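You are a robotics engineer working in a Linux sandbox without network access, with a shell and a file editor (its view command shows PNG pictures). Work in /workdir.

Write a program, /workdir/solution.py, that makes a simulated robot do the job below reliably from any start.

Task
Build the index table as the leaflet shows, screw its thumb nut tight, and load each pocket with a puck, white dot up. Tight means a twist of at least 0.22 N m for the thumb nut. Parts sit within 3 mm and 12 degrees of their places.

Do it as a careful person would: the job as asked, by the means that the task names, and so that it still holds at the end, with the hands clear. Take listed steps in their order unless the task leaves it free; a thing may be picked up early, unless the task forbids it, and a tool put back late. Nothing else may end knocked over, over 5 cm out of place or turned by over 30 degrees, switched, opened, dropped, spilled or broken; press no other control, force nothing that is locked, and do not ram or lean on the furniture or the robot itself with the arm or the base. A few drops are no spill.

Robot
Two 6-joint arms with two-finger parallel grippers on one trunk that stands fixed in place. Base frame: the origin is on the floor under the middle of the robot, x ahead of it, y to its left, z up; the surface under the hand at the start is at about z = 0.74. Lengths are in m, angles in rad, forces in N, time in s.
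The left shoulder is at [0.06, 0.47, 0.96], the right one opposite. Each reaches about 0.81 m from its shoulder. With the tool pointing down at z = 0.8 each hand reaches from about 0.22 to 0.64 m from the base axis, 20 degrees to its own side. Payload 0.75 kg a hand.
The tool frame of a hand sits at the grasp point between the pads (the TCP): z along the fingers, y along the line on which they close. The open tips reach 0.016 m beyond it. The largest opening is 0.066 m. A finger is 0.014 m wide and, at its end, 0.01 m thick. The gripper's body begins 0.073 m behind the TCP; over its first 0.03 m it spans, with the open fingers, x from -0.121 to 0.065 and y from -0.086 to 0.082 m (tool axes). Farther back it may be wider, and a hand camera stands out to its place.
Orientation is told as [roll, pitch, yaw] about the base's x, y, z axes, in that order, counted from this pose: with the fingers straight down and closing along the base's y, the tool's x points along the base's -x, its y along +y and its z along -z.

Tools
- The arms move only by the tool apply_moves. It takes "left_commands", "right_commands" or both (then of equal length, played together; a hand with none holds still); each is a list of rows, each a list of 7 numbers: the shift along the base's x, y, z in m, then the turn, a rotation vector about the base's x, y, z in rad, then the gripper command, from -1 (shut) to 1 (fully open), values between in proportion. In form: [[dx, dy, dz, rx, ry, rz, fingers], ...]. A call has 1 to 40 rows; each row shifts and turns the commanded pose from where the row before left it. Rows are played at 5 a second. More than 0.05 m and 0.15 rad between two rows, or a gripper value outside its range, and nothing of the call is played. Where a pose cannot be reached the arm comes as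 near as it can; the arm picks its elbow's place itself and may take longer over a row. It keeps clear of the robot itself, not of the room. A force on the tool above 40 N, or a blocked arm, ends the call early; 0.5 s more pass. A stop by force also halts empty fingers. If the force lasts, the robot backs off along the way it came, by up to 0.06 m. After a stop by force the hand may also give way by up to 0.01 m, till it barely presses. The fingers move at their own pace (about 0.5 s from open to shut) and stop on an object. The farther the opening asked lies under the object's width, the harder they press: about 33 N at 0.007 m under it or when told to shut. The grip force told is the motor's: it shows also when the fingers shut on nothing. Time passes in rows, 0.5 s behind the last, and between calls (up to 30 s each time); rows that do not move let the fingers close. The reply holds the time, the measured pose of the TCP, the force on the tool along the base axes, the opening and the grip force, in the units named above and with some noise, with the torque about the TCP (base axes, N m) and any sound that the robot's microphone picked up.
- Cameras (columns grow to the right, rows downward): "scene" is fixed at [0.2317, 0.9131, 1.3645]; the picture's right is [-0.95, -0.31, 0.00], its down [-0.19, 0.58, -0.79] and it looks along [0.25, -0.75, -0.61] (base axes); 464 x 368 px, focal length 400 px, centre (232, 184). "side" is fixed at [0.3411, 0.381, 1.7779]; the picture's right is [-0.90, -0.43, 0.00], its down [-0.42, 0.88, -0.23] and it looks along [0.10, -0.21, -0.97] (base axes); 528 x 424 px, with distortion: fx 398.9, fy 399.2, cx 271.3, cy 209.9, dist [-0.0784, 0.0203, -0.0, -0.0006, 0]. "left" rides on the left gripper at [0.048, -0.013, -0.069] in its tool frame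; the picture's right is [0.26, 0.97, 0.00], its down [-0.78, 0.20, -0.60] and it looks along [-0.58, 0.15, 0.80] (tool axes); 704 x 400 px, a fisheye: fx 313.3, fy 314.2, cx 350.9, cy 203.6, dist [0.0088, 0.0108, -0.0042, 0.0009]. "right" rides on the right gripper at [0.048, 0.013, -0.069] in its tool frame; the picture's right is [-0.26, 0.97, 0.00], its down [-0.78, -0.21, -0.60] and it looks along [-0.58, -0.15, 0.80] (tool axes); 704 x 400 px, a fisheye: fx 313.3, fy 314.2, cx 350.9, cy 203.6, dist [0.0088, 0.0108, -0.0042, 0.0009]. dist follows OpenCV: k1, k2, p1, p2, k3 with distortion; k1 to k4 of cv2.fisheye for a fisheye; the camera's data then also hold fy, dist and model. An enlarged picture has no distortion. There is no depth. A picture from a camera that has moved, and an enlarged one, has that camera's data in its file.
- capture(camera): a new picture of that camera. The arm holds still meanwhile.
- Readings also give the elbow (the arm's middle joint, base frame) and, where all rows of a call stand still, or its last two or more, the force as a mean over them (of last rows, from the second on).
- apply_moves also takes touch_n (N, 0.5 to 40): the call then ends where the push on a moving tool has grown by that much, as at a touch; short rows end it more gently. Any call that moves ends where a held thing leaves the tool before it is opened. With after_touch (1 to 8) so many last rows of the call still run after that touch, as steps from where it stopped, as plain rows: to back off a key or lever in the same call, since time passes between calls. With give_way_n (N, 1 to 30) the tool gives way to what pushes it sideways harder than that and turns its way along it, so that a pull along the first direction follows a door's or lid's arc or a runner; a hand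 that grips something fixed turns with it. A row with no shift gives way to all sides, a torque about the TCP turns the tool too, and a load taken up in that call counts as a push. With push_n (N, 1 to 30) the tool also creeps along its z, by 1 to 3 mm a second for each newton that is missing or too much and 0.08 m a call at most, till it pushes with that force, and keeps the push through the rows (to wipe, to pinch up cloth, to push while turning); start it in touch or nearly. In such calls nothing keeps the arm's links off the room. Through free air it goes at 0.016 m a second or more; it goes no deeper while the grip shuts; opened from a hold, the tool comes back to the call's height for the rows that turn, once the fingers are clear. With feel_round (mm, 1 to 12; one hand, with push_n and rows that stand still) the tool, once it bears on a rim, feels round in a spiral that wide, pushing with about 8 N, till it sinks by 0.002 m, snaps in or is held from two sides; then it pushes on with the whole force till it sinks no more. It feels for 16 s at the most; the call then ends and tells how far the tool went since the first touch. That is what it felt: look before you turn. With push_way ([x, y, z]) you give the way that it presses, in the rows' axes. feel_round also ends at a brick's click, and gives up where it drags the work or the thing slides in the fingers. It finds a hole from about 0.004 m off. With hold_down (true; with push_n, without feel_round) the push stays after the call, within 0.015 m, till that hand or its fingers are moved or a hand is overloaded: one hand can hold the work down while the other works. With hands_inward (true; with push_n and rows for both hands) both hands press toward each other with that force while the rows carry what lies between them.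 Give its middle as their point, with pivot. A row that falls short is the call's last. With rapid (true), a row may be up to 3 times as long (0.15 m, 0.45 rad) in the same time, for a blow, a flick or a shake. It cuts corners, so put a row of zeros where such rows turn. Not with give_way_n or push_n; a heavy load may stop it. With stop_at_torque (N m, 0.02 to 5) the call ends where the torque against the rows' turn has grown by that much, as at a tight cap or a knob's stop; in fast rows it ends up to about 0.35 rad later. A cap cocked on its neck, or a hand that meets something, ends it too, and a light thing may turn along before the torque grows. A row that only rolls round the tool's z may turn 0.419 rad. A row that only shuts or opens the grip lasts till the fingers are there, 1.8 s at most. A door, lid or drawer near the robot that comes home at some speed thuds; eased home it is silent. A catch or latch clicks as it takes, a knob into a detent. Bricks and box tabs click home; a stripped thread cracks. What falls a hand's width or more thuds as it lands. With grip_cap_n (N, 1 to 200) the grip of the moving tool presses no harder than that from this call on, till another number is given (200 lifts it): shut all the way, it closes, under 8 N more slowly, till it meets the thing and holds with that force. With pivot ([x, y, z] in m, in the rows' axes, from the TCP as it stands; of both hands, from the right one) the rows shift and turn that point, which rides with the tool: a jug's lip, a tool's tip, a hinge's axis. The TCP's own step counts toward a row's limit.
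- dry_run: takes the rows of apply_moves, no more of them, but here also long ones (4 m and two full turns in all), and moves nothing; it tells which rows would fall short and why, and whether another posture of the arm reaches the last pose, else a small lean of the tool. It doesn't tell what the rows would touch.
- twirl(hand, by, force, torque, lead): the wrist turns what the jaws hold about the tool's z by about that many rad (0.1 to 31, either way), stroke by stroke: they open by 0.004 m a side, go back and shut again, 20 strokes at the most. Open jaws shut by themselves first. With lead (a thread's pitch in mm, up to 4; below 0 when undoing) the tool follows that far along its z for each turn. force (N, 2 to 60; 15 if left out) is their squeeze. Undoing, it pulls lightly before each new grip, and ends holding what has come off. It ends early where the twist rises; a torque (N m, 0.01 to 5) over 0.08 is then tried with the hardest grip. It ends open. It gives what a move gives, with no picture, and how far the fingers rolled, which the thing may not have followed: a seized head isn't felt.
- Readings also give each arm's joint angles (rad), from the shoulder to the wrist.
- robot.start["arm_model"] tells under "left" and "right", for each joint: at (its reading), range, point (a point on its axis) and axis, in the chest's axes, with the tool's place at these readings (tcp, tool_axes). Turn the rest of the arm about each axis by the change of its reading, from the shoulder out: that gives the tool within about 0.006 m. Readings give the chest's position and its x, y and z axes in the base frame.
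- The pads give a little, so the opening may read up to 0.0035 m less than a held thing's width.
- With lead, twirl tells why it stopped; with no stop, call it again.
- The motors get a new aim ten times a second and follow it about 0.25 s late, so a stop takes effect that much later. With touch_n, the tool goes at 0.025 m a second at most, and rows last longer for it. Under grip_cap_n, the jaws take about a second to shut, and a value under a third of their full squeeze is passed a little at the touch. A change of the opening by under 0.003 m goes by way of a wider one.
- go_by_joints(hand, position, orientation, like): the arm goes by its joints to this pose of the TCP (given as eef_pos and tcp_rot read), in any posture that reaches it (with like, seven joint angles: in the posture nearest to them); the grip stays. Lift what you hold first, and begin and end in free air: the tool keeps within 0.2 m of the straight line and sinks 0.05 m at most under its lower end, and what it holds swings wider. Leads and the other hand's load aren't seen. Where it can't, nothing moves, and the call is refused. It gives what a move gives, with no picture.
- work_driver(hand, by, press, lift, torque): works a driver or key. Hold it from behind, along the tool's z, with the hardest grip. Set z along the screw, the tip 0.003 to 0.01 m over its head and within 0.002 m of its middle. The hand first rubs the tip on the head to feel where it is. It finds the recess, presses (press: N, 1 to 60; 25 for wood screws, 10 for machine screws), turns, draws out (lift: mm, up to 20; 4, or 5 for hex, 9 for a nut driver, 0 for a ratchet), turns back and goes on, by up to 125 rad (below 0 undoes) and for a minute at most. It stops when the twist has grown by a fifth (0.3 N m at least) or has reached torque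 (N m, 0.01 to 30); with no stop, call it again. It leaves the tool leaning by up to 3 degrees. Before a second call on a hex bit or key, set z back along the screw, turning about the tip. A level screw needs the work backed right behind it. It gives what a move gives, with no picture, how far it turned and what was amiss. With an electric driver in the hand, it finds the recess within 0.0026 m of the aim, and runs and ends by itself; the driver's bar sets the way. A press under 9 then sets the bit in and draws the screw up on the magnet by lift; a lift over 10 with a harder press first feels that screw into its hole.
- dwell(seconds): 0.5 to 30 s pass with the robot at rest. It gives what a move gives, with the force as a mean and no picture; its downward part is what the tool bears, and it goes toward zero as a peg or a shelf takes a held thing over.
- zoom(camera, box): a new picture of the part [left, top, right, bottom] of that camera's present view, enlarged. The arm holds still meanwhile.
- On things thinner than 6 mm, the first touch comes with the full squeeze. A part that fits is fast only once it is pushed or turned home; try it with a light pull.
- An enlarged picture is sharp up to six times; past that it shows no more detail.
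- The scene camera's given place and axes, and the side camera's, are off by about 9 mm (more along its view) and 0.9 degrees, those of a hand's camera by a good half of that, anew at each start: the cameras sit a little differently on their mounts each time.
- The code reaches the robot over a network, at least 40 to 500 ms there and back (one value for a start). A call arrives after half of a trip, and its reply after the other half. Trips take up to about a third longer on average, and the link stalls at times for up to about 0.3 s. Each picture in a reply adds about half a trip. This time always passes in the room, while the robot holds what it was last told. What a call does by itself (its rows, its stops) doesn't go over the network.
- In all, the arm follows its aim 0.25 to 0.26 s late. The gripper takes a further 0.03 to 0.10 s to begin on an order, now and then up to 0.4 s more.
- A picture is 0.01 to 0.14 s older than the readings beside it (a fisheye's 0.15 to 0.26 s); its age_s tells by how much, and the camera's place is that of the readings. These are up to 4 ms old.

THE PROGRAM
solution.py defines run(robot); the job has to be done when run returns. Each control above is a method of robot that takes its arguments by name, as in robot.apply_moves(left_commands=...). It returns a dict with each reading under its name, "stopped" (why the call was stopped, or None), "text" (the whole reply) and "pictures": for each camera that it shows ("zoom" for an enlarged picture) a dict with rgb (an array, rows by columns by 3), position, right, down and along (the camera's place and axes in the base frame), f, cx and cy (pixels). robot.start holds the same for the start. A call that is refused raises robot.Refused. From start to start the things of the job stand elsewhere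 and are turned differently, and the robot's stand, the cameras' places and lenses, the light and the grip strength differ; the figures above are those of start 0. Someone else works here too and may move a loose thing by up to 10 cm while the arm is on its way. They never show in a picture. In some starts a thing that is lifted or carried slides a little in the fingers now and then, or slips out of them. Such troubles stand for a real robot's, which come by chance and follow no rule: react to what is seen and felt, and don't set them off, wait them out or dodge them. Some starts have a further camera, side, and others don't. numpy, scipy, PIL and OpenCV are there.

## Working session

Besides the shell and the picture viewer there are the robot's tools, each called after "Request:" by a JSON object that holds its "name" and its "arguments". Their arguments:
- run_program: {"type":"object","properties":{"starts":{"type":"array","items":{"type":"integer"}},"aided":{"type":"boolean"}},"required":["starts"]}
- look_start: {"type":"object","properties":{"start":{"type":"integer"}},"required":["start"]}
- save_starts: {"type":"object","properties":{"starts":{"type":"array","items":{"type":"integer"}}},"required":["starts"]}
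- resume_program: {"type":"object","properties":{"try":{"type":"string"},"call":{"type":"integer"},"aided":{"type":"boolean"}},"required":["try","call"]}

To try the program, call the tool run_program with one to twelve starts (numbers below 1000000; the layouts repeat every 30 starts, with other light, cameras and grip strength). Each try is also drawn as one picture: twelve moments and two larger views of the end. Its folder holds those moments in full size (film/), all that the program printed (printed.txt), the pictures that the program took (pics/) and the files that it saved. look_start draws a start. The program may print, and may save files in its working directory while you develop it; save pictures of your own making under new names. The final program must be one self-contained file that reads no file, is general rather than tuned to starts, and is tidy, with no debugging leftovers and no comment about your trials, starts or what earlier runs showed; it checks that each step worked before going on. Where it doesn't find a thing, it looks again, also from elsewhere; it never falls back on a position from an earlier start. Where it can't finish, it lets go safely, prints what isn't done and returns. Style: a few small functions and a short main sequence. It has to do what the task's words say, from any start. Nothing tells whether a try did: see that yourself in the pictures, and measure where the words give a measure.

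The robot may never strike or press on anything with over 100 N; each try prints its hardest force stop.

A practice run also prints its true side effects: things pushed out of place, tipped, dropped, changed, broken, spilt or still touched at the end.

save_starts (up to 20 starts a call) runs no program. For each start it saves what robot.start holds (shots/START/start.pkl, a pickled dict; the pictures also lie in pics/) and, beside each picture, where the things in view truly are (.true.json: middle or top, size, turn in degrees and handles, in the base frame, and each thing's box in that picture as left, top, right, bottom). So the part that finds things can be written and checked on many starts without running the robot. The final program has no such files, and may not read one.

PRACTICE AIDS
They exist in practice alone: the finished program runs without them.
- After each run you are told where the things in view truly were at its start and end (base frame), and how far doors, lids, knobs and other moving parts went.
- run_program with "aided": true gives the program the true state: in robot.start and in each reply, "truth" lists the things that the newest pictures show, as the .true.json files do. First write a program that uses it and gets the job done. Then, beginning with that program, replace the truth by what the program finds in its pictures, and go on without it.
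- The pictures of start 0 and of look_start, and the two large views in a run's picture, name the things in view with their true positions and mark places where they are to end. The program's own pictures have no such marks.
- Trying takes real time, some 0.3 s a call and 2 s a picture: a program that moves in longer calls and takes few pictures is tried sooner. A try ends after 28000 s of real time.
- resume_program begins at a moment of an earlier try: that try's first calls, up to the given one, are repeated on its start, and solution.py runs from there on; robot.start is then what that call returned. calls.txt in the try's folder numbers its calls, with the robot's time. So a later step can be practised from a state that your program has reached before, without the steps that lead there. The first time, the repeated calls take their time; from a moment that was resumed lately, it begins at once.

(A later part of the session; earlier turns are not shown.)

```bash
cd /workdir; cat src/f_finding.py src/g_calib.py src/h_cell.py
```

```text
# ---------------------------------------------------------------- finding things

HUES = dict(red=(5, 22), yellow=(45, 18), green=(130, 40), blue=(205, 30))
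CELL = 0.0015


def balanced(view):
    """The picture in shares of the table's own colour, or of a grey as bright as most of the picture."""
    rgb = cv2.GaussianBlur(view.rgb.astype(np.float32), (0, 0), 0.7) + 1
    grey = rgb[(view.free > 0) & (np.ptp(rgb, axis=2) < 0.3 * rgb.max(2)) & (rgb.max(2) > 85)]
    table = np.median(grey, 0) if len(grey) > 500 else np.full(3, 170, np.float32)
    return rgb / table / max(1, 0.85 * float(np.percentile(rgb.max(2)[view.free > 0], 60) / table.max()))


def shows(colours, name):
    """How clearly balanced colours are the named one, from 0 to 1."""
    hue, saturation, value = np.moveaxis(cv2.cvtColor(colours.astype(np.float32), cv2.COLOR_RGB2HSV), -1, 0)
    if name == 'black':
        return np.clip((0.72 - value) / 0.2, 0, 1) * np.clip((0.55 - saturation) / 0.15, 0, 1)
    if name == 'grey':
        return np.clip((0.93 - value) / 0.15, 0, 1) * (value > 0.4) * (saturation < 0.2)
    middle, width = HUES[name]
    return (abs(wrap(hue - middle, 360)) < width) * np.clip((saturation - 0.1) / 0.2, 0, 1) * (value > 0.25)


class Plan:
    """A view laid flat on a level plane over the table, within bounds (x0, x1, y0, y1)."""

    def __init__(self, view, bounds, height=0.012):
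        grid = np.meshgrid(np.arange(*bounds[:2], CELL), np.arange(*bounds[2:], CELL), [TABLE + height], indexing='ij')
        self.points, camera = np.concatenate(grid, 2), view.camera()
        pixels = view.project(apply(inverse(camera), self.points))
        self.colours = view.sample(balanced(view), pixels)
        steep = unit(camera[:3, 3] - self.points)[..., 2] > 0.55
        self.known = (view.sample(cv2.erode(view.free, np.ones((5, 5))), pixels) * steep).astype(np.float32)

    def blobs(self, colour, inside, around):
        """How much more the colour shows within one mask than within another, at every point."""
        strength = (shows(self.colours, colour) * self.known).astype(np.float32)
        sums = [[cv2.filter2D(image, -1, (mask / mask.sum()).astype(np.float32), borderType=cv2.BORDER_CONSTANT)
                 for image in (strength, self.known)] for mask in (inside, around)]
        (within, known), (outside, known_outside) = sums
        return (within / (known + 0.01) - 1.7 * outside / (known_outside + 0.01)) * (known > 0.65) * (known_outside > 0.45)

    def peaks(self, score, least, spacing=0.03):
        tops = (score == cv2.dilate(score, np.ones((int(spacing / CELL) | 1,) * 2))) & (score > least)
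        return sorted(zip(score[tops], self.points[tops]), key=lambda peak: -peak[0])

    def spots(self, colour, radius, least):
        reach = np.arange(-int(radius / CELL) - 9, int(radius / CELL) + 10) * CELL
        distance = np.hypot(*np.meshgrid(reach, reach))
        return self.peaks(self.blobs(colour, distance < radius, abs(distance - radius - 0.009) < 0.004), least, 1.7 * radius)

    def boards(self):
        """Scores and likely middles of the peg board; the best first."""
        reach = np.arange(-80, 81) * CELL
        points, found = np.stack(np.meshgrid(reach, reach, [0], indexing='ij'), -1)[:, :, 0], []
        for yaw in np.radians(np.arange(-180, 0, 7.5)):
            beyond = (abs(apply(spin(-yaw), points)[..., :2]) - (0.1, 0.035)).max(2)
            found += self.peaks(self.blobs('grey', beyond < 0, abs(beyond - 0.01) < 0.006), 0.2, 0.1)[:1]
        return sorted(found, key=lambda board: -board[0])


def colour_match(view, kind, frame):
    """The share of the part's face that has the right colour; only a puck has a white middle."""
    if kind.colour is None:
        return 1.0
    inner, outer, z = kind.face
    colours, seen = balanced(view), inverse(view.camera()) @ frame
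    face = view.project(apply(seen, np.vstack([ring(r, z)[:, :3] for r in np.linspace(inner, outer, 3)])))[None]
    free = view.sample(view.free, face) > 0
    share = shows(view.sample(colours, face), kind.colour)[free].mean() if free.any() else 0
    if kind.colour == 'black':
        dot = view.sample(colours, view.project(apply(seen, ring(0.007, z)[:, :3]))[None])
        share *= (np.mean(dot.mean(2) > 0.8) > 0.6) == (kind is PUCK)
    return share


def share_in_sight(view, kind, frame):
    """The share of the part's edges that neither the fingers nor the picture's border hide."""
    seen = inverse(view.camera()) @ frame
    return len(view.outline(kind.shape, seen)[0]) / len(kind.shape.seen_from(inverse(seen)[:3, 3]))


def fit_part(view, kind, guesses, reach, spread):
    """The best (frame, match) for a part near the guesses."""
    camera, fits = view.camera(), [(guesses[0], 0)]
    for frame in slide(view, kind.shape, [inverse(camera) @ guess for guess in guesses], reach)[:3]:
        frame = camera @ frame
        prior = min(guesses, key=lambda guess: length(difference(guess, frame)[2:] * [10, 1, 1, 1]))
        sight = frame[:3, 3] - camera[:3, 3]
        frame = pose(frame[:3, 3] + sight * (prior[2, 3] - frame[2, 3]) / min(sight[2], -0.02), prior)
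        frame, match, _ = refine([(view, camera)], kind.shape, frame, frame, spread)
        doubt = min(1, colour_match(view, kind, frame) / 0.4) * min(1, share_in_sight(view, kind, frame) / 0.7)
        fits.append((frame, match * doubt))
    return max(fits, key=lambda fit: fit[1])


def identify(view, kinds, point):
    """Which of the kinds stands near the point, and how: (kind, frame, match)."""
    fits = []
    for kind in kinds:
        yaws = np.arange(0, kind.period or 0.1, 0.13)
        guesses = [upright(*point[:2], TABLE + z, yaw) for yaw in yaws for z in (0, 0.014)]
        fits.append((kind, *fit_part(view, kind, guesses, 0.02, [0.01, 0.01, 0.006, 0.01, 0.01, 0.2])))
    return max(fits, key=lambda fit: fit[2])


def fit_tilted(view, kind, frame):
    """The best (frame, match) for a part that may lean on something."""
    swings = [apply(spin(angle), [tilt, 0, 0]) for tilt in (0.2, 0.45) for angle in np.arange(8) * TURN / 8]
    level = upright(*frame[:2, 3], TABLE + 0.005, yaw_of(frame))
    guesses = [nudged(level, np.r_[0, 0, 0, swing]) @ spin(yaw) for swing in [np.zeros(3), *swings]
               for yaw in ((-0.1, 0, 0.1) if kind.period else (0,))]
    return fit_part(view, kind, guesses, 0.012, [0.01, 0.01, 0.008, 0.15, 0.15, 0.2])


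# ---------------------------------------------------------------- calibration

# Distance, outward and sideways lean, and turn of the hand for the views of the base.
CALIBRATION_VIEWS = [(0.24, 0, 0, 0), (0.2, 0.1, 0.3, 0.5), (0.2, 0.1, -0.3, -0.5), (0.16, 0.55, 0, 0),
                     (0.17, 0, 0, 1.2), (0.13, 0, 0, 0), (0.17, 0, 0, -1.2), (0.32, 0.3, 0, 0),
                     (0.22, 0.3, 0.35, -0.4), (0.22, 0.3, -0.35, 0.4), (0.26, 0, 0, 0.8), (0.26, 0, 0, -0.8)]


def best_fit(view, shape, guesses, reach, spread, tries=4, masked=True):
    """The best fit (frame in the camera's frame, match, information) from several guesses."""
    fits = [refine([(view, np.eye(4))], shape, frame, frame, spread, masked=masked)
            for frame in slide(view, shape, guesses, reach)[:tries]]
    return max(fits, key=lambda fit: fit[1], default=(guesses[0], 0, np.zeros((6, 6))))


def whitener(information, floor):
    return np.linalg.cholesky(np.linalg.inv(np.linalg.inv(information + np.eye(6)) + np.diag(np.square(floor)))).T


def see_fingers(view):
    """The tool's frame as the camera sees it, from the edges of the open fingers."""
    given = inverse(view.arm.given_mount)
    guesses = [pose(given[:3, 3] * scale, given) for scale in np.arange(0.88, 1.13, 0.02)]
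    shape, spread = finger_shape(view.gap), [0.01] * 3 + [0.006] * 3
    fits = [refine([(view, np.eye(4))], shape, frame, pose(frame[:3, 3], given), spread, (10, 6, 4, 3, 2, 1.5), False)
            for frame in slide(view, shape, guesses, 0.014)[:6]]
    return max(fits, key=lambda fit: fit[1])


def see_base(view, base, reach):
    """The base's frame as the camera sees it, if it is within reach of where it is thought to be."""
    guess = inverse(view.camera()) @ base
    spans = np.linspace(-1, 1, 5) * min(reach / 0.03, 1)
    guesses = [pose(guess[:3, 3] * (1 + 0.08 * a), guess @ spin(0.1 * b)) for a in spans for b in spans]
    spread = [0.02] * 3 + [0.06] * 3
    frame, match, _ = best_fit(view, BASE, guesses, reach, spread)
    frame, marks_match, information = refine([(view, np.eye(4))], MARKS, frame, frame, spread, (3, 2, 1.5, 1))
    return frame, min(match, marks_match), information


def adjust(arms, base, sightings):
    """Fits joint offsets, camera mounts and the base's place to (view, frame, information, is_base) sightings."""
    weights = [whitener(information, [2e-4, 2e-4, 4e-4] + [0.002 if is_base else 0.02] * 3)
               for _, _, information, is_base in sightings]
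    spread = np.tile([0.02] * 3 + [0.04] * 3 + [0.005] * 3 + [0.007] * 3, len(arms))

    def errors(x):
        for arm, part in zip(arms, x[3:].reshape(-1, 12)):
            arm.offsets, arm.mount = part[:6], nudged(arm.given_mount, part[6:])
        place = upright(x[0], x[1], TABLE, x[2])
        seen = [inverse(view.camera()) @ place if is_base else inverse(view.arm.mount) for view, _, _, is_base in sightings]
        return np.concatenate([x[3:] / spread] + [weight @ difference(frame, sighting[1])
                                                  for weight, frame, sighting in zip(weights, seen, sightings)])

    start = np.concatenate([base[:2, 3], [yaw_of(base)]]
                           + [np.r_[arm.offsets, difference(arm.mount, arm.given_mount)] for arm in arms])
    x = least_squares(errors, start, loss='soft_l1', f_scale=2.5, x_scale=1e-3, max_nfev=25).x
    misfits = length(errors(x)[len(spread):].reshape(-1, 6))
    return upright(x[0], x[1], TABLE, x[2]), misfits


def spot_base(cell):
    """Finds the base roughly by its blue housing, and returns the first sighting of it."""
    arm = cell.arms[0]
    for y, x in itertools.product((0.17, 0.32, 0.02), (0.5, 0.42, 0.58)):
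        arm.move(arm.view_pose((x, y, TABLE), 0.3))
        for _, point in Plan(arm.capture(), (0.3, 0.75, -0.2, 0.5), 0.03).spots('blue', 0.024, 0.3)[:3]:
            view = arm.zoom(point, 0.14)
            frame, match, information = see_base(view, upright(*point[:2], TABLE, -TURN / 4), 0.03)
            if match > 0.55:
                found = view.camera() @ frame
                return upright(*found[:2, 3], TABLE, yaw_of(found)), (view, frame, information, True)
    raise Trouble('the base was not found')


def calibrate(cell):
    """Measures each camera against its fingers, then each arm's joint offsets by looking at the base."""
    sightings = []
    for arm in cell.arms:
        cell.use(arm)
        for y in (0.25, 0.1, 0.35):
            arm.move(arm.view_pose((0.42, y * arm.sign - 0.05 * (arm.sign < 0), TABLE), 0.27))
            view = arm.zoom(apply(arm.tool(), 0.005 * UP), 0.06, with_fingers=True)
            frame, match, information = see_fingers(view)
            if match > 0.8:
                break
        arm.mount = inverse(frame)
        sightings.append((view, frame, information, False))
        if cell.base is None:
            cell.base, sighting = spot_base(cell)
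            sightings.append(sighting)
        seen = 0
        for distance, outward, sideways, turn in CALIBRATION_VIEWS:
            middle = apply(cell.base, (0.015, 0, 0.012))
            if seen >= 8 or not cell.look_from(arm, arm.view_pose(middle, distance, (outward, sideways), turn)):
                continue
            view = arm.zoom(middle, 0.115 if seen > 1 else 0.14)
            frame, match, information = see_base(view, cell.base, 0.012 if seen > 2 else 0.035)
            if match > 0.5:
                seen += 1
                sightings.append((view, frame, information, True))
                cell.base, _ = adjust(cell.arms, cell.base, sightings)
        if seen < 4:
            raise Trouble(f'the {arm.side} arm could not be calibrated')
    for k, (view, _, _, is_base) in enumerate(sightings):
        if is_base:
            guess = inverse(view.camera()) @ cell.base
            frame, _, information = refine([(view, np.eye(4))], MARKS, guess, guess, [0.01] * 3 + [0.02] * 3, (3, 2, 1.5, 1))
            sightings[k] = (view, frame, information, True)
    cell.base, misfits = adjust(cell.arms, cell.base, sightings)
    note('calibrated', misfits.round(1))


# ---------------------------------------------------------------- the work cell

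def column(x, y, radius, top, bottom=0.0):
    """Points on the top and side of an upright cylinder."""
    levels = [(r, top) for r in np.arange(radius, 0, -0.008)] + [(radius, z) for z in np.arange(top, bottom, -0.008)[1:]]
    return np.vstack([ring(r, z, centre=(x, y), count=int(r / 0.0008) + 4)[:, :3] for r, z in levels])


def block(x0, x1, y0, y1, top, step=0.007):
    grid = np.meshgrid(np.arange(x0, x1 + step / 2, step), np.arange(y0, y1 + step / 2, step), [top])
    sides = [box(x0, x1, y0, y1, z, step=step)[:, :3] for z in np.arange(top, 0, -step)]
    return np.vstack([np.stack(grid, -1).reshape(-1, 3), *sides])


def sheet(corner, across, along, step=0.015):
    shares = np.meshgrid(*[np.linspace(0, 1, int(length(side) / step) + 2) for side in (across, along)])
    return np.add(corner, np.stack(shares, -1).reshape(-1, 2) @ [across, along])


BASE_BULK = np.vstack([block(-0.075, 0.105, -0.07, 0.085, 0.013), block(0.028, 0.072, -0.022, 0.022, 0.04),
                       block(0.036, 0.064, 0.022, 0.09, 0.04), column(0, 0, 0.024, 0.037), column(0.05, 0, 0.005, 0.065, 0.04)])
BOARD_BULK = np.vstack([block(-0.167, 0.032, -0.035, 0.035, 0.007), column(0, 0, 0.014, 0.027),
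                        column(-0.0675, 0, 0.014, 0.022), column(-0.135, 0, 0.014, 0.022)])
# Room that is left to the leaflet behind the base and to the binders on its left.
BACKDROP = np.vstack([sheet((-0.25, 0.185, 0), (0.5, 0, 0), (0, 0.16, 0.28)), sheet((-0.49, 0.03, 0), (0, 0.4, 0), (0, 0, 0.33))])
HAND_CORNERS = np.array(list(itertools.product((-0.121, 0.067), (-0.086, 0.086), (-0.069, -0.13))))


def outside(*excesses):
    """Signed distance from a box, given how far points lie beyond each pair of its faces."""
    excesses = np.stack(excesses, -1)
    return length(np.maximum(excesses, 0)) + np.minimum(excesses.max(-1), 0)


def hand_clearance(tool, gap, points):
    """How far the hand stays from the table and from points; the fingers pass over what is lower than their tips."""
    x, y, z = apply(inverse(tool), points).T
    body = outside(abs(x + 0.027) - 0.094, abs(y) - 0.086, abs(z + 0.15) - 0.081)
    back, y = 0.0151 - z, abs(y) - gap / 2
    finger = outside(np.maximum(-0.003 - 0.36 * back - x, x - 0.009 - 0.2 * back),
                     np.maximum(-y, y - 0.004 - 0.42 * back), abs(back - 0.045) - 0.045)
    tips = apply(tool, [(a, b * gap / 2, 0.0151) for a in (-0.002, 0.008) for b in (-1, 1)])[:, 2].min()
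    finger = finger[points[:, 2] > tips - 0.0005]
    lowest = apply(tool, HAND_CORNERS)[:, 2].min() - TABLE
    return min(body.min(initial=1), finger.min(initial=1) + 0.004, lowest, 1 if tips > TABLE - 0.001 else -1) - 0.004


def part_clearance(kind, frame, points):
    x, y, z = apply(inverse(frame), points).T
    return min(outside(np.hypot(x - a, y) - radius, abs(z - height / 2) - height / 2).min(initial=frame[2, 3] - TABLE)
               for a, radius, height in kind.bulk)


def bulk_of(kind, frame):
    """Points on a part and on the room under it."""
    under = TABLE - frame[2, 3] if tilt_of(frame) < 0.1 and kind is not PUCK else 0
    return apply(frame, np.vstack([column(x, 0, radius, height, under) for x, radius, height in kind.bulk]))


class Cell:
    """The two arms and what is known of the things on the table. The hold is the held thing's frame in the hand."""

    def __init__(self, robot):
        self.arms = [Arm(robot, 'left'), Arm(robot, 'right')]
        self.base, self.board, self.things = None, None, []
        self.working, self.held, self.hold = None, None, None

    def all(self, kind, fitted=None):
        return [thing for thing in self.things if thing.kind is kind and fitted in (None, thing.fitted)]

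    def obstacles(self, *without):
        fixtures = ((self.base, BASE_BULK), (self.base, BACKDROP), (self.board, BOARD_BULK))
        return np.vstack([np.zeros((0, 3)), *[apply(frame, bulk) for frame, bulk in fixtures if frame is not None],
                          *[bulk_of(thing.kind, thing.frame) for thing in self.things if thing not in without]])

    def use(self, arm):
        """Parks the other arm, so that this one has the table to itself."""
        if self.working is not arm:
            self.park(self.arms[arm is self.arms[0]])
            self.working = arm

    def park(self, arm):
        self.go(arm, pose((0.27, 0.52 * arm.sign, 1.07), facing(0, 0)))

    def room(self, arm, tool, points):
        """How far the hand and what it holds stay from points."""
        load = part_clearance(self.held.kind, tool @ self.hold, points) if self.held else 1
        return min(hand_clearance(tool, arm.gap, points), load)

    def way_to(self, arm, goal):
        """Corners of a clear way: up, across and down."""
        start, points = arm.tool(), self.obstacles(self.held)
        floor = max(start[2, 3], goal[2, 3], TABLE + (0.1 if self.board is not None else 0.17))
        best, most = None, 0
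        for height in (0, *np.arange(floor, floor + 0.17, 0.02)):
            ends = [arm.lifted(tool, height) for tool in (start, goal)]
            tools = arm.line(*ends, pace=0.015)
            if (height or min(start[2, 3], goal[2, 3]) > TABLE + 0.17) and all(arm.reaches(tool, 0.6) for tool in tools):
                room = min(self.room(arm, tool, points) for tool in tools)
                if room > most + 0.001:
                    best, most = [*ends, goal], room
                if room > 0.02:
                    break
        return best

    def go(self, arm, goal, optional=False):
        corners = self.way_to(arm, goal)
        if corners is None and not optional:
            raise Trouble(f'no clear way for the {arm.side} arm')
        if corners:
            arm.move(*corners)
        return corners is not None

    def look_from(self, arm, tool):
        """Takes an empty hand to a viewpoint and opens it, if there is room."""
        self.use(arm)
        if tool is None or hand_clearance(tool, OPEN, self.obstacles()) < 0.01 or not self.go(arm, tool, optional=True):
            return False
        if arm.opening < OPEN:
            arm.grip(OPEN)
        return True

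    def look_at(self, point, distance, turn=0.0):
        """Points the better placed hand at a point, and returns its arm."""
        arm = min(self.arms, key=lambda a: length(a.shoulder - point) - 0.08 * (a is self.working))
        for farther in (0, 0.04, 0.08, 0.15):
            if self.look_from(arm, arm.view_pose(point, distance + farther, turn=turn)):
                return arm
        raise Trouble('a place cannot be looked at')
```

```bash
cd /workdir; cat src/i_survey.py src/j_grips.py
```

```text
# ---------------------------------------------------------------- surveying

# Colour, radius and least strength of the spots by which the kinds are found.
SPOTS = [('red', 0.08, 0.4, [DISC]), ('green', 0.026, 0.25, [CRANK]), ('yellow', 0.026, 0.15, [CROSS]),
         ('blue', 0.017, 0.15, [WASHER]), ('red', 0.015, 0.08, [BEARING]), ('black', 0.018, 0.2, [PUCK, NUT, SLEEVE])]
SURE_MATCH, FAIR_MATCH = 0.72, 0.55


def missing(cell):
    return [kind for kind in KINDS if len(cell.all(kind)) < kind.count]


def wanted(cell, kinds, point):
    """Whether a spot may be a missing part, rather than the leaflet, the housing or a known part of that colour."""
    x, y, _ = apply(inverse(cell.base), point)
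    if abs(x) < 0.26 and y > 0.205 or WASHER in kinds and np.hypot(x, y) < 0.035:
        return False
    known = any(thing.kind in kinds and length(thing.frame[:2, 3] - point[:2]) < thing.kind.radius + 0.008
                for thing in cell.things)
    return not known and bool(set(kinds) & set(missing(cell)))


def inspect(cell, arm, kinds, point, least):
    """Enlarges a spot and adds the part that is there; returns how well it matches."""
    if kinds == [SPINDLE]:
        return inspect_board(cell, arm, point, least)
    view = arm.zoom(point, max(kind.radius for kind in kinds) + 0.022)
    kind, frame, match = identify(view, kinds, point)
    if 0.2 < match < SURE_MATCH:
        tilted, tilted_match = fit_tilted(view, kind, frame)
        if tilted_match > match + 0.1:
            frame, match = tilted, tilted_match - 0.05
    note('inspect', kind.name, round(match, 2), frame[:3, 3], round(tilt_of(frame), 2))
    if match > least and wanted(cell, [kind], frame[:3, 3]):
        cell.things.append(Thing(kind, frame))
    return match


def inspect_board(cell, arm, point, least):
    """Measures the peg board whose middle is near a point, and adds the spindle in its socket."""
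    view = arm.zoom(point + 0.02 * UP, 0.17)
    guesses = [upright(*point[:2], TABLE, yaw) @ pose((0.0675, 0, 0)) for yaw in np.arange(0, TURN, 0.06)]
    frame, match = fit_part(view, BOARD, guesses, 0.025, [0.02, 0.02, 0.001, 0.003, 0.003, 0.1])
    note('board', round(match, 2), frame[:3, 3], yaw_of(frame))
    if match > least - 0.1:
        cell.board = upright(*frame[:2, 3], TABLE, yaw_of(frame))
        cell.things.append(Thing(SPINDLE, raised(cell.board, SOCKET_FLOOR)))
    return match


def scan(cell, arm, bounds, doubts):
    """Takes a picture and inspects its spots; those that stay in doubt are listed as (match, kinds, point)."""
    plan = Plan(arm.capture(), bounds)
    groups = [(kinds, plan.spots(colour, radius, least)) for colour, radius, least, kinds in SPOTS]
    for kinds, spots in groups + ([([SPINDLE], plan.boards()[:1])] if SPINDLE in missing(cell) else []):
        failures = 0
        for strength, point in spots:
            tried = sum(others == kinds and length(point - place) < 0.015 for _, others, place in doubts)
            if wanted(cell, kinds, point):
                match = inspect(cell, arm, kinds, point, SURE_MATCH) if tried < 2 and failures < 2 else 0.3 * strength
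                failures += tried < 2 and match < SURE_MATCH
                doubts.append((match, kinds, point))


def lookouts(cell, area, turn):
    """A few (arm, tool pose) pairs from which the points of an area are seen."""
    options, unseen, points = [], np.ones(len(area), bool), cell.obstacles()
    for arm in cell.arms:
        view = View(arm, arm.lens)
        clear = cv2.erode(view.beside_fingers(OPEN), np.ones((45, 45)), borderValue=0)
        for reach, bearing, sway in itertools.product((0.3, 0.4, 0.5, 0.58), np.arange(-1.2, 0.9, 0.2), (-0.6, 0, 0.6)):
            point = np.r_[arm.shoulder[:2], TABLE] + apply(spin(bearing * arm.sign), (reach, 0, 0))
            tool = arm.view_pose(point, 0.27, turn=turn + sway) if point[0] > 0.25 else None
            if tool is not None and hand_clearance(tool, OPEN, points) > 0.02:
                camera = tool @ arm.mount
                seen = view.sample(clear, view.project(apply(inverse(camera), area))[None])[0] > 0
                options.append((arm, tool, seen & (unit(camera[:3, 3] - area)[:, 2] > 0.7)))
    chosen = []
    while True:
        arm, tool, seen = max(options, key=lambda option: (option[2] & unseen).sum())
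        if (seen & unseen).sum() < 3:
            return sorted(chosen, key=lambda lookout: lookout[0] is not cell.working)
        chosen.append((arm, tool))
        unseen &= ~seen


def table_points(cell, step):
    """Points on the part of the table where things stand."""
    return sheet((*(cell.base[:2, 3] - (0.23, 0.54)), TABLE), (0.46, 0, 0), (0, 1.0, 0), step)


def survey(cell, near=None, turn=0.0):
    """Looks for the missing parts, round a point or all over the table; then looks closely at doubtful spots."""
    area, doubts, visited = table_points(cell, 0.025), [], []
    bounds = (area[0, 0] - 0.06, area[-1, 0] + 0.05, area[0, 1] - 0.06, area[-1, 1] + 0.06)
    if near is not None:
        area = area[length(area[:, :2] - near[:2]) < 0.14]
    for arm, tool in lookouts(cell, area, turn):
        if missing(cell) and cell.look_from(arm, tool):
            scan(cell, arm, bounds, doubts)
    for _, kinds, point in sorted(doubts, key=lambda doubt: -doubt[0]):
        if wanted(cell, kinds, point) and len(visited) < 8 and all(length(point - other) > 0.015 for other in visited):
            visited.append(point)
            inspect(cell, cell.look_at(point, 0.2 if SPINDLE in kinds else 0.12, turn), kinds, point, FAIR_MATCH)


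# ---------------------------------------------------------------- choosing grips

GRIP_POINT = np.array([0.003, 0, 0.011])
LEANS = (-0.3, -0.15, 0, 0.1, 0.2, 0.3, 0.4, 0.5, 0.6, 0.7, 0.8, 0.9, 1.0)
AZIMUTHS = np.arange(36) * TURN / 36
PLAY = 0.012
LIFT = 0.035
RELAY_COST = 3.0


@dataclass
class Seat:
    """Where a part goes. Gates are the heights over it at which the part has to find its way in."""
    frame: np.ndarray
    gates: tuple = ()
    drop: float = 0.0    # the fingers cannot follow the part over this last stretch
    threaded: bool = False

    @property
    def entry(self):
        return max(self.gates, default=0.0)


@dataclass
class Leg:
    """One way of moving a thing: the tool's frame on the thing, and where the thing ends."""
    cost: float
    arm: Arm
    hand: np.ndarray
    seat: Seat


def hand_on(kind, azimuth, lean):
    """The tool's frame in the frame of a part that it grips; an upright hand has the nut on its roll axis."""
    tool = facing(azimuth, lean) @ pose(-GRIP_POINT * [kind is not NUT or lean != 0, 1, 1])
    return raised(tool, kind.tips - apply(tool, FINGER[:2])[:, 2].min())


def hover(tool, share=1.0):
    """A pose back from a grip, from which the part is seen."""
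    return raised(tool @ pose(-0.03 * share * UP), 0.025 * share)


def grip_costs(arms, kind, frame, points, rise=LIFT):
    """How awkward it is to hold a part at a frame and to lift it from there, by arm, lean and azimuth."""
    points = points[length(points[:, :2] - frame[:2, 3]) < 0.27]
    costs = np.full((len(arms), len(LEANS), len(AZIMUTHS)), np.inf)
    for (n, lean), (k, azimuth) in itertools.product(enumerate(LEANS), enumerate(AZIMUTHS)):
        tool = frame @ hand_on(kind, azimuth, lean)
        able = [a for a, arm in enumerate(arms) if arm.reaches(tool) and arm.reaches(raised(tool, rise), 0.594)]
        room = hand_clearance(tool, kind.width + PLAY, points) if able else 0
        for other in (hover(tool, 0.4), hover(tool), raised(tool, rise / 2)) if room > 0 else ():
            room = min(room, hand_clearance(other, kind.width + PLAY, points))
        off_flats = abs(wrap(azimuth, TURN / 4)) if kind is SPINDLE else 0
        for a in able if room > 0 and off_flats < 0.55 else ():
            q, stretch = backward(arms[a].shoulder, tool), length(wrist_of(tool) - arms[a].shoulder)
            costs[a, n, k] = (1.5 * abs(lean) + 0.1 * abs(q[5]) + 0.2 * abs(q[3]) + 20 * off_flats
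                              + 2 * max(1 - room / 0.012, 0) ** 2 + 8 * max(stretch - 0.56, 0))
    return costs


def stroke_costs(costs):
    """From the costs of grips, those of the best clockwise strokes that start with them."""
    worst = np.maximum.accumulate([np.roll(costs, k, axis=2) for k in range(len(AZIMUTHS) - 3)])
    return np.min([worst[k] + 20 / k - 0.6 for k in range(3, len(worst))], 0)


def symmetries(kind):
    """The turns, in azimuth steps, after which a part fits its seat as well."""
    return range(0, len(AZIMUTHS), round(kind.period / AZIMUTHS[1]) or 1)


def best_leg(arms, kind, pick, place, seat, turns):
    total = np.stack([pick + np.roll(place, -turn, axis=2) for turn in turns])
    t, a, n, k = np.unravel_index(total.argmin(), total.shape)
    turned = replace(seat, frame=seat.frame @ spin(AZIMUTHS[turns[t]]))
    return Leg(total.min(), arms[a], hand_on(kind, AZIMUTHS[k], LEANS[n]), turned)


def free_places(cell, thing, points):
    """Clear places on the table: some that both arms reach, and some near the thing."""
    grid = table_points(cell, 0.015)
    grid = grid[grid[:, 0] > 0.28]
    room = KDTree(points[:, :2]).query(grid[:, :2])[0] - thing.kind.radius
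    usable = (room > 0.02) & (length(grid[:, :2] - cell.base[:2, 3]) > 0.18)
    grid, crowding = grid[usable], 3 * np.maximum(0.05 - room[usable], 0)
    spans = np.array([length(grid[:, :2] - arm.shoulder[:2]) for arm in cell.arms])
    near = length(grid[:, :2] - thing.frame[:2, 3]) + 3 * np.maximum(spans.min(0) - 0.54, 0)
    places = []
    for score in (spans.max(0) + crowding, spans.max(0) + crowding, spans.max(0) + crowding, near + crowding):
        fresh = [k for k in np.argsort(score) if all(length(grid[k] - place) > 0.04 for place in places)]
        places += [grid[k] for k in fresh[:1]]
    return [pose(place) for place in places]


def plan_move(cell, thing, seat):
    """The first leg of the handiest way to the seat: straight there, or to a free place for a new grip."""
    arms, kind, points = cell.arms, thing.kind, cell.obstacles(thing)
    pick = grip_costs(arms, kind, thing.frame, points)
    place = grip_costs(arms, kind, raised(seat.frame, seat.drop), points, seat.entry + 0.012)
    place = stroke_costs(place) if seat.threaded else place
    best = best_leg(arms, kind, pick, place, seat, symmetries(kind))
    least = best.cost
    for frame in free_places(cell, thing, points) if least > RELAY_COST + 1 else ():
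        between = grip_costs(arms, kind, frame, points)
        for turn in range(len(AZIMUTHS)):
            first = best_leg(arms, kind, pick, between, Seat(frame), [turn])
            second = best_leg(arms, kind, np.roll(between, -turn, axis=2), place, seat, symmetries(kind))
            if first.cost + second.cost + RELAY_COST < least:
                best, least = first, first.cost + second.cost + RELAY_COST
    note('plan', kind.name, best.arm.side, 'cost', round(best.cost, 2), round(least, 2), 'lean', round(np.pi - tilt_of(best.hand), 2), best.seat.frame[:3, 3])
    return best if np.isfinite(least) else None


def plan_aside(cell, thing):
    """The handiest leg to any free place."""
    arms, kind, points = cell.arms, thing.kind, cell.obstacles(thing)
    pick = grip_costs(arms, kind, thing.frame, points)
    legs = [best_leg(arms, kind, pick, grip_costs(arms, kind, frame, points), Seat(frame), range(len(AZIMUTHS)))
            for frame in free_places(cell, thing, points)]
    return min((leg for leg in legs if np.isfinite(leg.cost)), key=lambda leg: leg.cost, default=None)


def plan_stroke(cell, nut, seat):
    """The grip from which the nut is best turned."""
    costs = stroke_costs(grip_costs(cell.arms, NUT, nut.frame, cell.obstacles(nut), 0.01))
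    leg = best_leg(cell.arms, NUT, costs, np.zeros_like(costs), seat, [0])
    note('stroke plan', leg.arm.side, round(leg.cost, 2), round(np.pi - tilt_of(leg.hand), 2))
    if not np.isfinite(leg.cost):
        raise Trouble('no hand can turn the nut')
    return leg
```

```bash
cd /workdir; cat src/k_handling.py src/l_nut.py src/z_main.py
```

```text
# ---------------------------------------------------------------- picking and placing

WRIGGLE = (0, 0, 0.04, -0.04)
# Sideways offsets that are tried, one after the other, where a part does not find its way in.
RETRY_OFFSETS = [(0, 0), (0, 0), (0.0013, 0), (-0.0013, 0), (0, 0.0013), (0, -0.0013)]


def zoom_on(arm, kind, frame, margin=0.014):
    return arm.zoom(apply(frame, kind.height / 2 * UP), max(kind.radius, kind.height / 2) + margin)


def measure(arm, kind, frame, heights=(0,)):
    """The frame of a part that should be near the given one, or None."""
    view = zoom_on(arm, kind, frame)
    guesses = [raised(frame, z) @ spin(yaw) for z in heights for yaw in ((-0.1, 0, 0.1) if kind.period else (0,))]
    found, match = fit_part(view, kind, guesses, 0.015, [0.01, 0.01, 0.004, 0.04, 0.04, 0.2])
    note('measure', kind.name, round(match, 2), difference(found, frame) * 1e3)
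    return found if match > FAIR_MATCH else None


def holding(arm, kind):
    return arm.opening == 0 and abs(arm.gap - kind.width) < 0.0045


def measure_held(cell, arm):
    """Measures how the held thing sits between the fingers, where it can slide and swing but not move across."""
    kind, hold = cell.held.kind, cell.hold
    if not holding(arm, kind):
        raise Trouble(f'the {kind.name} is not in the hand')
    view = zoom_on(arm, kind, arm.tool() @ hold)
    level = pose(hold[:3, 3] * [1, 0, 1], pitch(np.arctan2(hold[0, 2], hold[2, 2])))
    camera, yaw, pivot = inverse(level) @ arm.mount, yaw_of(inverse(level) @ hold), (kind.tips + 0.004) * UP
    prior = spin(yaw - wrap(yaw, kind.period) if kind is SPINDLE and arm.gap < kind.width else yaw)
    yaws = (-0.07, 0, 0.07) if kind.period and kind is not SPINDLE else (0,)
    guesses = [pose(pivot + z * UP) @ pitch(tilt) @ pose(-pivot) @ prior @ spin(yaw)
               for z in (-0.006, -0.003, 0, 0.003) for tilt in (-0.2, -0.1, 0, 0.1, 0.2) for yaw in yaws]
    starts = [prior] + [camera @ frame for frame in slide(view, kind.shape, [inverse(camera) @ g for g in guesses], 0.008)[:3]]
    spread = [0.004, 0.0004, 0.004, 0.015, 0.15, 0.2 if len(yaws) > 1 else 0.002]
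    fits = [refine([(view, camera)], kind.shape, start, prior, spread, (10, 6, 4, 3, 2, 1.5), pivot=pivot) for start in starts]
    frame, match, _ = max(fits, key=lambda fit: fit[1])
    note('held', kind.name, [round(fit[1], 2) for fit in fits], difference(frame, prior) * 1e3, 'gap', arm.gap)
    if match < 0.4:
        raise Trouble(f'the {kind.name} is not seen in the hand')
    cell.hold = level @ frame


def approach(cell, arm, thing, hand):
    """Hovers over a thing and measures it; tells whether it stands as was thought."""
    cell.use(arm)
    cell.go(arm, hover(thing.frame @ hand))
    arm.grip(thing.kind.width + PLAY)
    found = measure(arm, thing.kind, thing.frame, (-0.004, 0, 0.004))
    if found is None:
        raise Trouble(f'the {thing.kind.name} is no longer where it was')
    shift, thing.frame = difference(found, thing.frame), found
    if tilt_of(found) < 0.025:
        thing.frame = upright(*found[:3, 3], yaw_of(found))
    return length(shift[:3]) < 0.007 and length(shift[3:]) < 0.12


def descend(arm, kind, tool):
    """Takes the open fingers down round a part."""
    arm.move(hover(tool, 0.4), pace=0.015)
    arm.settle(hover(tool, 0.4), 0.0015, 0.003)
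    arm.move(tool, pace=0.006)
    error = arm.settle(tool, 0.001, 0.0009)
    note('pick', kind.name, error * 1e3)
    if length(error[:3]) > 0.004:
        raise Trouble(f'the hand does not get down to the {kind.name}')


def close_on(arm, kind):
    arm.grip(0)
    if not holding(arm, kind):
        raise Trouble(f'the {kind.name} was not gripped')


def withdraw(arm, kind):
    """Opens the fingers and takes them back to where the part is seen."""
    arm.grip(kind.width + PLAY)
    tool = raised(arm.tool(), 0.02)
    arm.move(tool, arm.lifted(hover(tool, 0.7), 0), pace=0.01, touching=True)


def pick_up(cell, arm, thing, hand):
    descend(arm, thing.kind, thing.frame @ hand)
    close_on(arm, thing.kind)
    cell.held, cell.hold, thing.fitted = thing, inverse(arm.tool()) @ thing.frame, False
    arm.move(raised(arm.tool(), LIFT), pace=0.01, touching=True)
    measure_held(cell, arm)


def aligned(frame, kind, like):
    """The frame, turned by one of the part's symmetries to be most like another."""
    turn = yaw_of(inverse(frame) @ like)
    return frame @ spin(turn - wrap(turn, kind.period) if kind.period else turn)


def height_over(cell, arm, frame):
    return (arm.tool() @ cell.hold)[2, 3] - frame[2, 3]


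def pass_gate(cell, arm, gate, depth, across):
    """Takes the held thing that deep through a gate, pressing harder and wriggling where it is held up."""
    kind = cell.held.kind
    for offset in RETRY_OFFSETS:
        goal = pose((*offset, 0)) @ gate
        arm.move(raised(goal, 0.005) @ inverse(cell.hold), pace=0.006, touching=height_over(cell, arm, gate) < 0.003)
        measure_held(cell, arm)
        arm.line_up(goal @ inverse(cell.hold), cell.hold[:3, 3], 0.005, across)
        for overshoot, roll in zip((0.006, 0.01, 0.015, 0.02), np.diff(WRIGGLE, prepend=0)):
            arm.dip(height_over(cell, arm, gate) + overshoot, roll * (kind.period > 0), overshoot > 0.006)
            note('  dip', overshoot, difference(arm.tool() @ cell.hold, gate) * 1e3, arm.reply[arm.side + '_contact_force'])
            if height_over(cell, arm, gate) < -depth:
                return
    raise Trouble(f'the {kind.name} does not go in')


def sink(cell, arm, goal):
    """Lowers the held thing until it bears on its seat, pressing harder and wriggling where it is held up."""
    kind = cell.held.kind
    for force, turn in zip((1.5, 3, 4.5, 6), WRIGGLE):
        arm.move(goal @ spin(turn * (kind.period > 0)) @ inverse(cell.hold), pace=0.006, touching=True, force=force)
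        note('  sink', force, difference(arm.tool() @ cell.hold, goal) * 1e3, arm.reply[arm.side + '_contact_force'])
        if height_over(cell, arm, goal) < 0.0012:
            return arm.relax()
    arm.relax()
    measure_held(cell, arm)
    if height_over(cell, arm, goal) > 0.003:
        raise Trouble(f'the {kind.name} does not go down')


def lower(cell, arm, leg):
    """Carries the held thing over its seat and lowers it; returns the seat's frame as the thing is turned."""
    kind, seat = cell.held.kind, leg.seat
    goal = aligned(seat.frame, kind, seat.frame @ leg.hand @ cell.hold)
    tool = raised(goal, seat.entry + 0.012) @ inverse(cell.hold)
    if not arm.reaches(tool, 0.6):
        raise Trouble(f'the {kind.name} has turned in the hand')
    cell.go(arm, tool)
    for gate in seat.gates:
        pass_gate(cell, arm, raised(goal, gate), min(0.0035, gate - seat.drop - 0.0015), 0.0005 if gate == seat.gates[-1] else 0.001)
    if not seat.gates:
        measure_held(cell, arm)
    sink(cell, arm, raised(goal, seat.drop))
    return goal


def put_down(cell, arm, leg):
    """Seats the held thing, lets go and measures where it is."""
    thing = cell.held
    goal = lower(cell, arm, leg)
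    if leg.seat.threaded:
        start_thread(cell, arm, goal)
    thing.frame, cell.held = arm.tool() @ cell.hold, None
    withdraw(arm, thing.kind)
    found = measure(arm, thing.kind, goal, (0, 0.004, 0.008))
    if found is None:
        raise Trouble(f'the {thing.kind.name} is not seen where it was put')
    thing.frame = found


def sits(thing, seat):
    error = difference(thing.frame, aligned(seat.frame, thing.kind, thing.frame))
    travel = (NUT_ON_THREAD - NUT_SEATED) * seat.threaded
    return (length(error[:2]) < 0.0025 and -0.0028 - travel < error[2] < 0.0028
            and length(error[3:5]) < 0.07 and abs(error[5]) < 0.15)


def on_table(thing):
    return thing.frame[2, 3] < TABLE + 0.007 and tilt_of(thing.frame) < 0.1


def recover(cell, thing, leg):
    """After a mishap: puts back what the hand still holds, or else frees the hand and looks for the thing."""
    arm, kind = leg.arm, thing.kind
    if cell.held and holding(arm, kind):
        socketed = kind is SPINDLE and thing.frame[2, 3] > TABLE + 0.004
        try:
            return put_down(cell, arm, Leg(0, arm, leg.hand, Seat(thing.frame, (0.02,) * socketed)))
        except Trouble as trouble:
            print(trouble)
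    cell.held = None
    cell.things.remove(thing)
    near = arm.tool()[:3, 3]
    arm.grip(kind.width + PLAY)
    arm.move(arm.lifted(arm.tool(), max(near[2] + 0.02, TABLE + 0.1)), pace=0.015, touching=True)
    if length(near[:2] - leg.seat.frame[:2, 3]) < 0.04:
        heights = np.arange(-0.005 * leg.seat.threaded, leg.seat.entry + 0.005, 0.005)
        found = measure(cell.look_at(apply(leg.seat.frame, heights[-1] / 2 * UP), 0.11), kind, leg.seat.frame, heights)
        if found is not None:
            return cell.things.append(Thing(kind, found))
    survey(cell, near)


def move_thing(cell, thing, leg):
    """Tries one leg. Afterwards the hand is empty, and the thing's frame is where it was last seen."""
    try:
        if approach(cell, leg.arm, thing, leg.hand):
            pick_up(cell, leg.arm, thing, leg.hand)
            put_down(cell, leg.arm, leg)
    except Trouble as trouble:
        print(trouble)
        recover(cell, thing, leg)


def set_aside(cell, thing):
    """Moves a thing to a free place, if a hand can."""
    start = thing.frame
    for _ in range(3):
        leg = plan_aside(cell, thing) if thing in cell.things and apart(thing.frame, start) < 0.03 else None
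        if leg:
            move_thing(cell, thing, leg)


def find(cell, kind, seat):
    """The loose part of a kind that is nearest to its seat."""
    for turn in (0, 0.3, -0.3):
        if not cell.all(kind, False):
            survey(cell, turn=turn)
    if not cell.all(kind, False):
        raise Trouble(f'no {kind.name} was found')
    return min(cell.all(kind, False), key=lambda thing: apart(thing.frame, seat.frame))


def fit(cell, kind, seat):
    """Brings a part of a kind to its seat, by way of the table where it needs a new grip, and returns it."""
    for _ in range(9):
        thing = find(cell, kind, seat)
        if sits(thing, seat):
            thing.fitted = not seat.threaded
            return thing
        leg = plan_move(cell, thing, seat)
        if leg is None:
            raise Trouble(f'there is no grip for the {kind.name}')
        move_thing(cell, thing, leg)
    raise Trouble(f'the {kind.name} is not fitted')


def clear_hands(cell):
    """Opens both hands and takes them away from the work."""
    cell.held = None
    for arm in sorted(cell.arms, key=lambda arm: arm is not cell.working):
        try:
            arm.grip(min(arm.gap + PLAY, OPEN))
            cell.park(arm)
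        except Trouble as trouble:
            print(trouble)


# ---------------------------------------------------------------- the thumb nut

NUT_PITCH = 0.00125
THREAD_STIFFNESS = 0.5    # N m for each rad, once the nut bears on the washer
TIGHT_TWIST = 0.48        # well over the 0.22 N m asked, as the joint's friction is in the reading
MOST_TURNS = 9
INDEX_PLAY = 0.11         # how far tightening leaves the disc turned in the play of the cross


def about(axis, angle):
    return axis @ spin(angle) @ inverse(axis)


def orbit(arm, axis, tool, angle, **options):
    """Swings the hand from a pose round an upright axis."""
    pace = 0.13 if tilt_of(tool) > np.pi - 0.06 else 0.085
    steps = np.linspace(0, angle, int(abs(angle) / pace) + 2)[1:]
    arm.drive([arm.joints_for(about(axis, step) @ tool) for step in steps], touching=True, **options)


def swing_room(cell, arm, axis):
    """How far the hand can swing clockwise round an upright axis."""
    points = cell.obstacles(*cell.all(NUT))
    for angle in np.arange(0, TURN, 0.1):
        tool = about(axis, -angle - 0.1) @ arm.tool()
        if not arm.reaches(tool, 0.594) or hand_clearance(tool, NUT.width + PLAY, points) < 0:
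            break
    return angle


def start_thread(cell, arm, axis):
    """Turns the held nut by one stroke under a light push, so that its thread takes."""
    orbit(arm, axis, arm.tool(), -swing_room(cell, arm, axis), force=2.0)
    arm.relax()


def stroke(cell, arm, axis, twists):
    """Turns the gripped nut as far as the hand can swing or until it is tight; lists the twists, returns the angle."""
    tool, room, angle = arm.tool(), swing_room(cell, arm, axis), 0.0
    while angle < room and min(twists[-2:]) < TIGHT_TWIST:
        step = min(np.clip((TIGHT_TWIST - twists[-1]) / THREAD_STIFFNESS, 0.08, 0.6), room - angle + 0.01)
        orbit(arm, axis, about(axis, -angle) @ tool, -step, force=1.0, rest=False)
        angle += step
        if not holding(arm, NUT):
            raise Trouble('the fingers have slipped off the nut')
        twists.append(arm.twist())
    note('stroke', round(angle, 2), [float(t) for t in twists[-12:]], arm.gap, difference(arm.tool(), about(axis, -angle) @ tool) * 1e3)
    arm.relax()
    return angle


def screw_down(cell, nut, arm, hand):
    """Turns the nut stroke by stroke until it is tight, and then the whole stack back into the middle of its play."""
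    approach(cell, arm, nut, hand)
    top, turned, twists = upright(*nut.frame[:3, 3], yaw_of(nut.frame)), 0.0, [0.0]
    descend(arm, NUT, top @ hand)
    while turned < MOST_TURNS * TURN:
        nut.frame = raised(top, max(-NUT_PITCH * turned / TURN, TABLE + NUT_SEATED - top[2, 3]))
        arm.settle(nut.frame @ hand, 0.001, 0.002)
        close_on(arm, NUT)
        angle = stroke(cell, arm, nut.frame, twists)
        turned += angle
        if min(twists[-2:]) >= TIGHT_TWIST:
            orbit(arm, nut.frame, arm.tool(), INDEX_PLAY)
            arm.relax()
            return withdraw(arm, NUT)
        arm.grip(NUT.width + PLAY)
        orbit(arm, nut.frame, about(nut.frame, -angle) @ nut.frame @ hand, angle)
    raise Trouble('the nut does not get tight')


def tighten(cell, seat):
    """Puts the nut on its thread and screws it tight."""
    for _ in range(3):
        nut = fit(cell, NUT, seat)
        leg = plan_stroke(cell, nut, seat)
        try:
            screw_down(cell, nut, leg.arm, leg.hand)
            found = measure(leg.arm, NUT, nut.frame, (-0.004, 0, 0.004))
            if found is not None and abs(found[2, 3] - TABLE - NUT_SEATED) < 0.003:
                nut.frame = found
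                return
        except Trouble as trouble:
            print(trouble)
            recover(cell, nut, leg)
    raise Trouble('the nut is not tight on the washer')


# ---------------------------------------------------------------- the job

# For each part in the leaflet's order: its place along the base's x, its height and turn, and its gates' heights.
STACK = [(BEARING, 0, 0.030, 0, [0.037]), (SPINDLE, 0, 0.017, TURN / 8, [0.041]), (CRANK, 0.05, 0.040, 0, [0.065]),
         (CROSS, 0, 0.045, TURN / 8, [0.128, 0.1085]), (SLEEVE, 0, 0.067, 0, [0.128, 0.1085]),
         (DISC, 0, 0.083, TURN / 8, [0.128, 0.1085]), (WASHER, 0, 0.111, 0, [0.128]), (NUT, 0, NUT_ON_THREAD, 0, [0.128])]
POCKET_FLOOR, POCKET_DEPTH = 0.006, 0.006


def stack_seats(base):
    return {kind: Seat(base @ upright(x, 0, z, yaw), tuple(np.subtract(gates, z)), 0.003 * (kind is BEARING), kind is NUT)
            for kind, x, z, yaw, gates in STACK}


def make_room(cell, seats):
    """Sets aside the parts that lie on something, and those that the growing stack would hem in."""
    for k, kind in list(enumerate(KINDS))[2:]:
        earlier = [thing for thing in cell.things if thing.kind in KINDS[:k]]
        stack = np.vstack([bulk_of(other, seats[other].frame) for other in KINDS[:k]])
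        for thing in cell.all(kind):
            now, later = (grip_costs(cell.arms, kind, thing.frame, points).min()
                          for points in (cell.obstacles(thing), np.vstack([cell.obstacles(thing, *earlier), stack])))
            note('room', kind.name, round(now, 2), round(later, 2), round(thing.frame[2, 3] - TABLE, 4), round(tilt_of(thing.frame), 2))
            if later > now + 1.2 or not on_table(thing):
                set_aside(cell, thing)


def load_pocket(cell, number):
    """Measures the disc and puts a puck into one of its pockets."""
    disc = cell.all(DISC)[0]
    found = measure(cell.look_at(apply(disc.frame, 0.03 * UP), 0.15), DISC, disc.frame)
    if found is None:
        raise Trouble('the disc is not seen')
    disc.frame = found
    fit(cell, PUCK, Seat(upright(*apply(found @ spin(number * TURN / 4), (*POCKET, POCKET_FLOOR))), (POCKET_DEPTH,)))


def build(cell, steps):
    """Does the steps and strikes each off the list when it is done."""
    calibrate(cell)
    survey(cell)
    checkpoint(cell, 'surveyed')
    seats = stack_seats(cell.base)
    make_room(cell, seats)
    checkpoint(cell, 'room')
    while steps:
        if steps[0] is PUCK:
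            load_pocket(cell, len(steps))
        elif steps[0] is NUT:
            tighten(cell, seats[NUT])
        else:
            fit(cell, steps[0], seats[steps[0]])
        checkpoint(cell, steps[0].name)
        steps.pop(0)


def run(robot):
    cell, steps = Cell(robot), [kind for kind in KINDS for _ in range(kind.count)]
    try:
        build(cell, steps)
    except (Trouble, robot.Refused) as trouble:
        print(f'Stopped, because {trouble}. Not done:', ', '.join(kind.name for kind in steps))
    clear_hands(cell)
```

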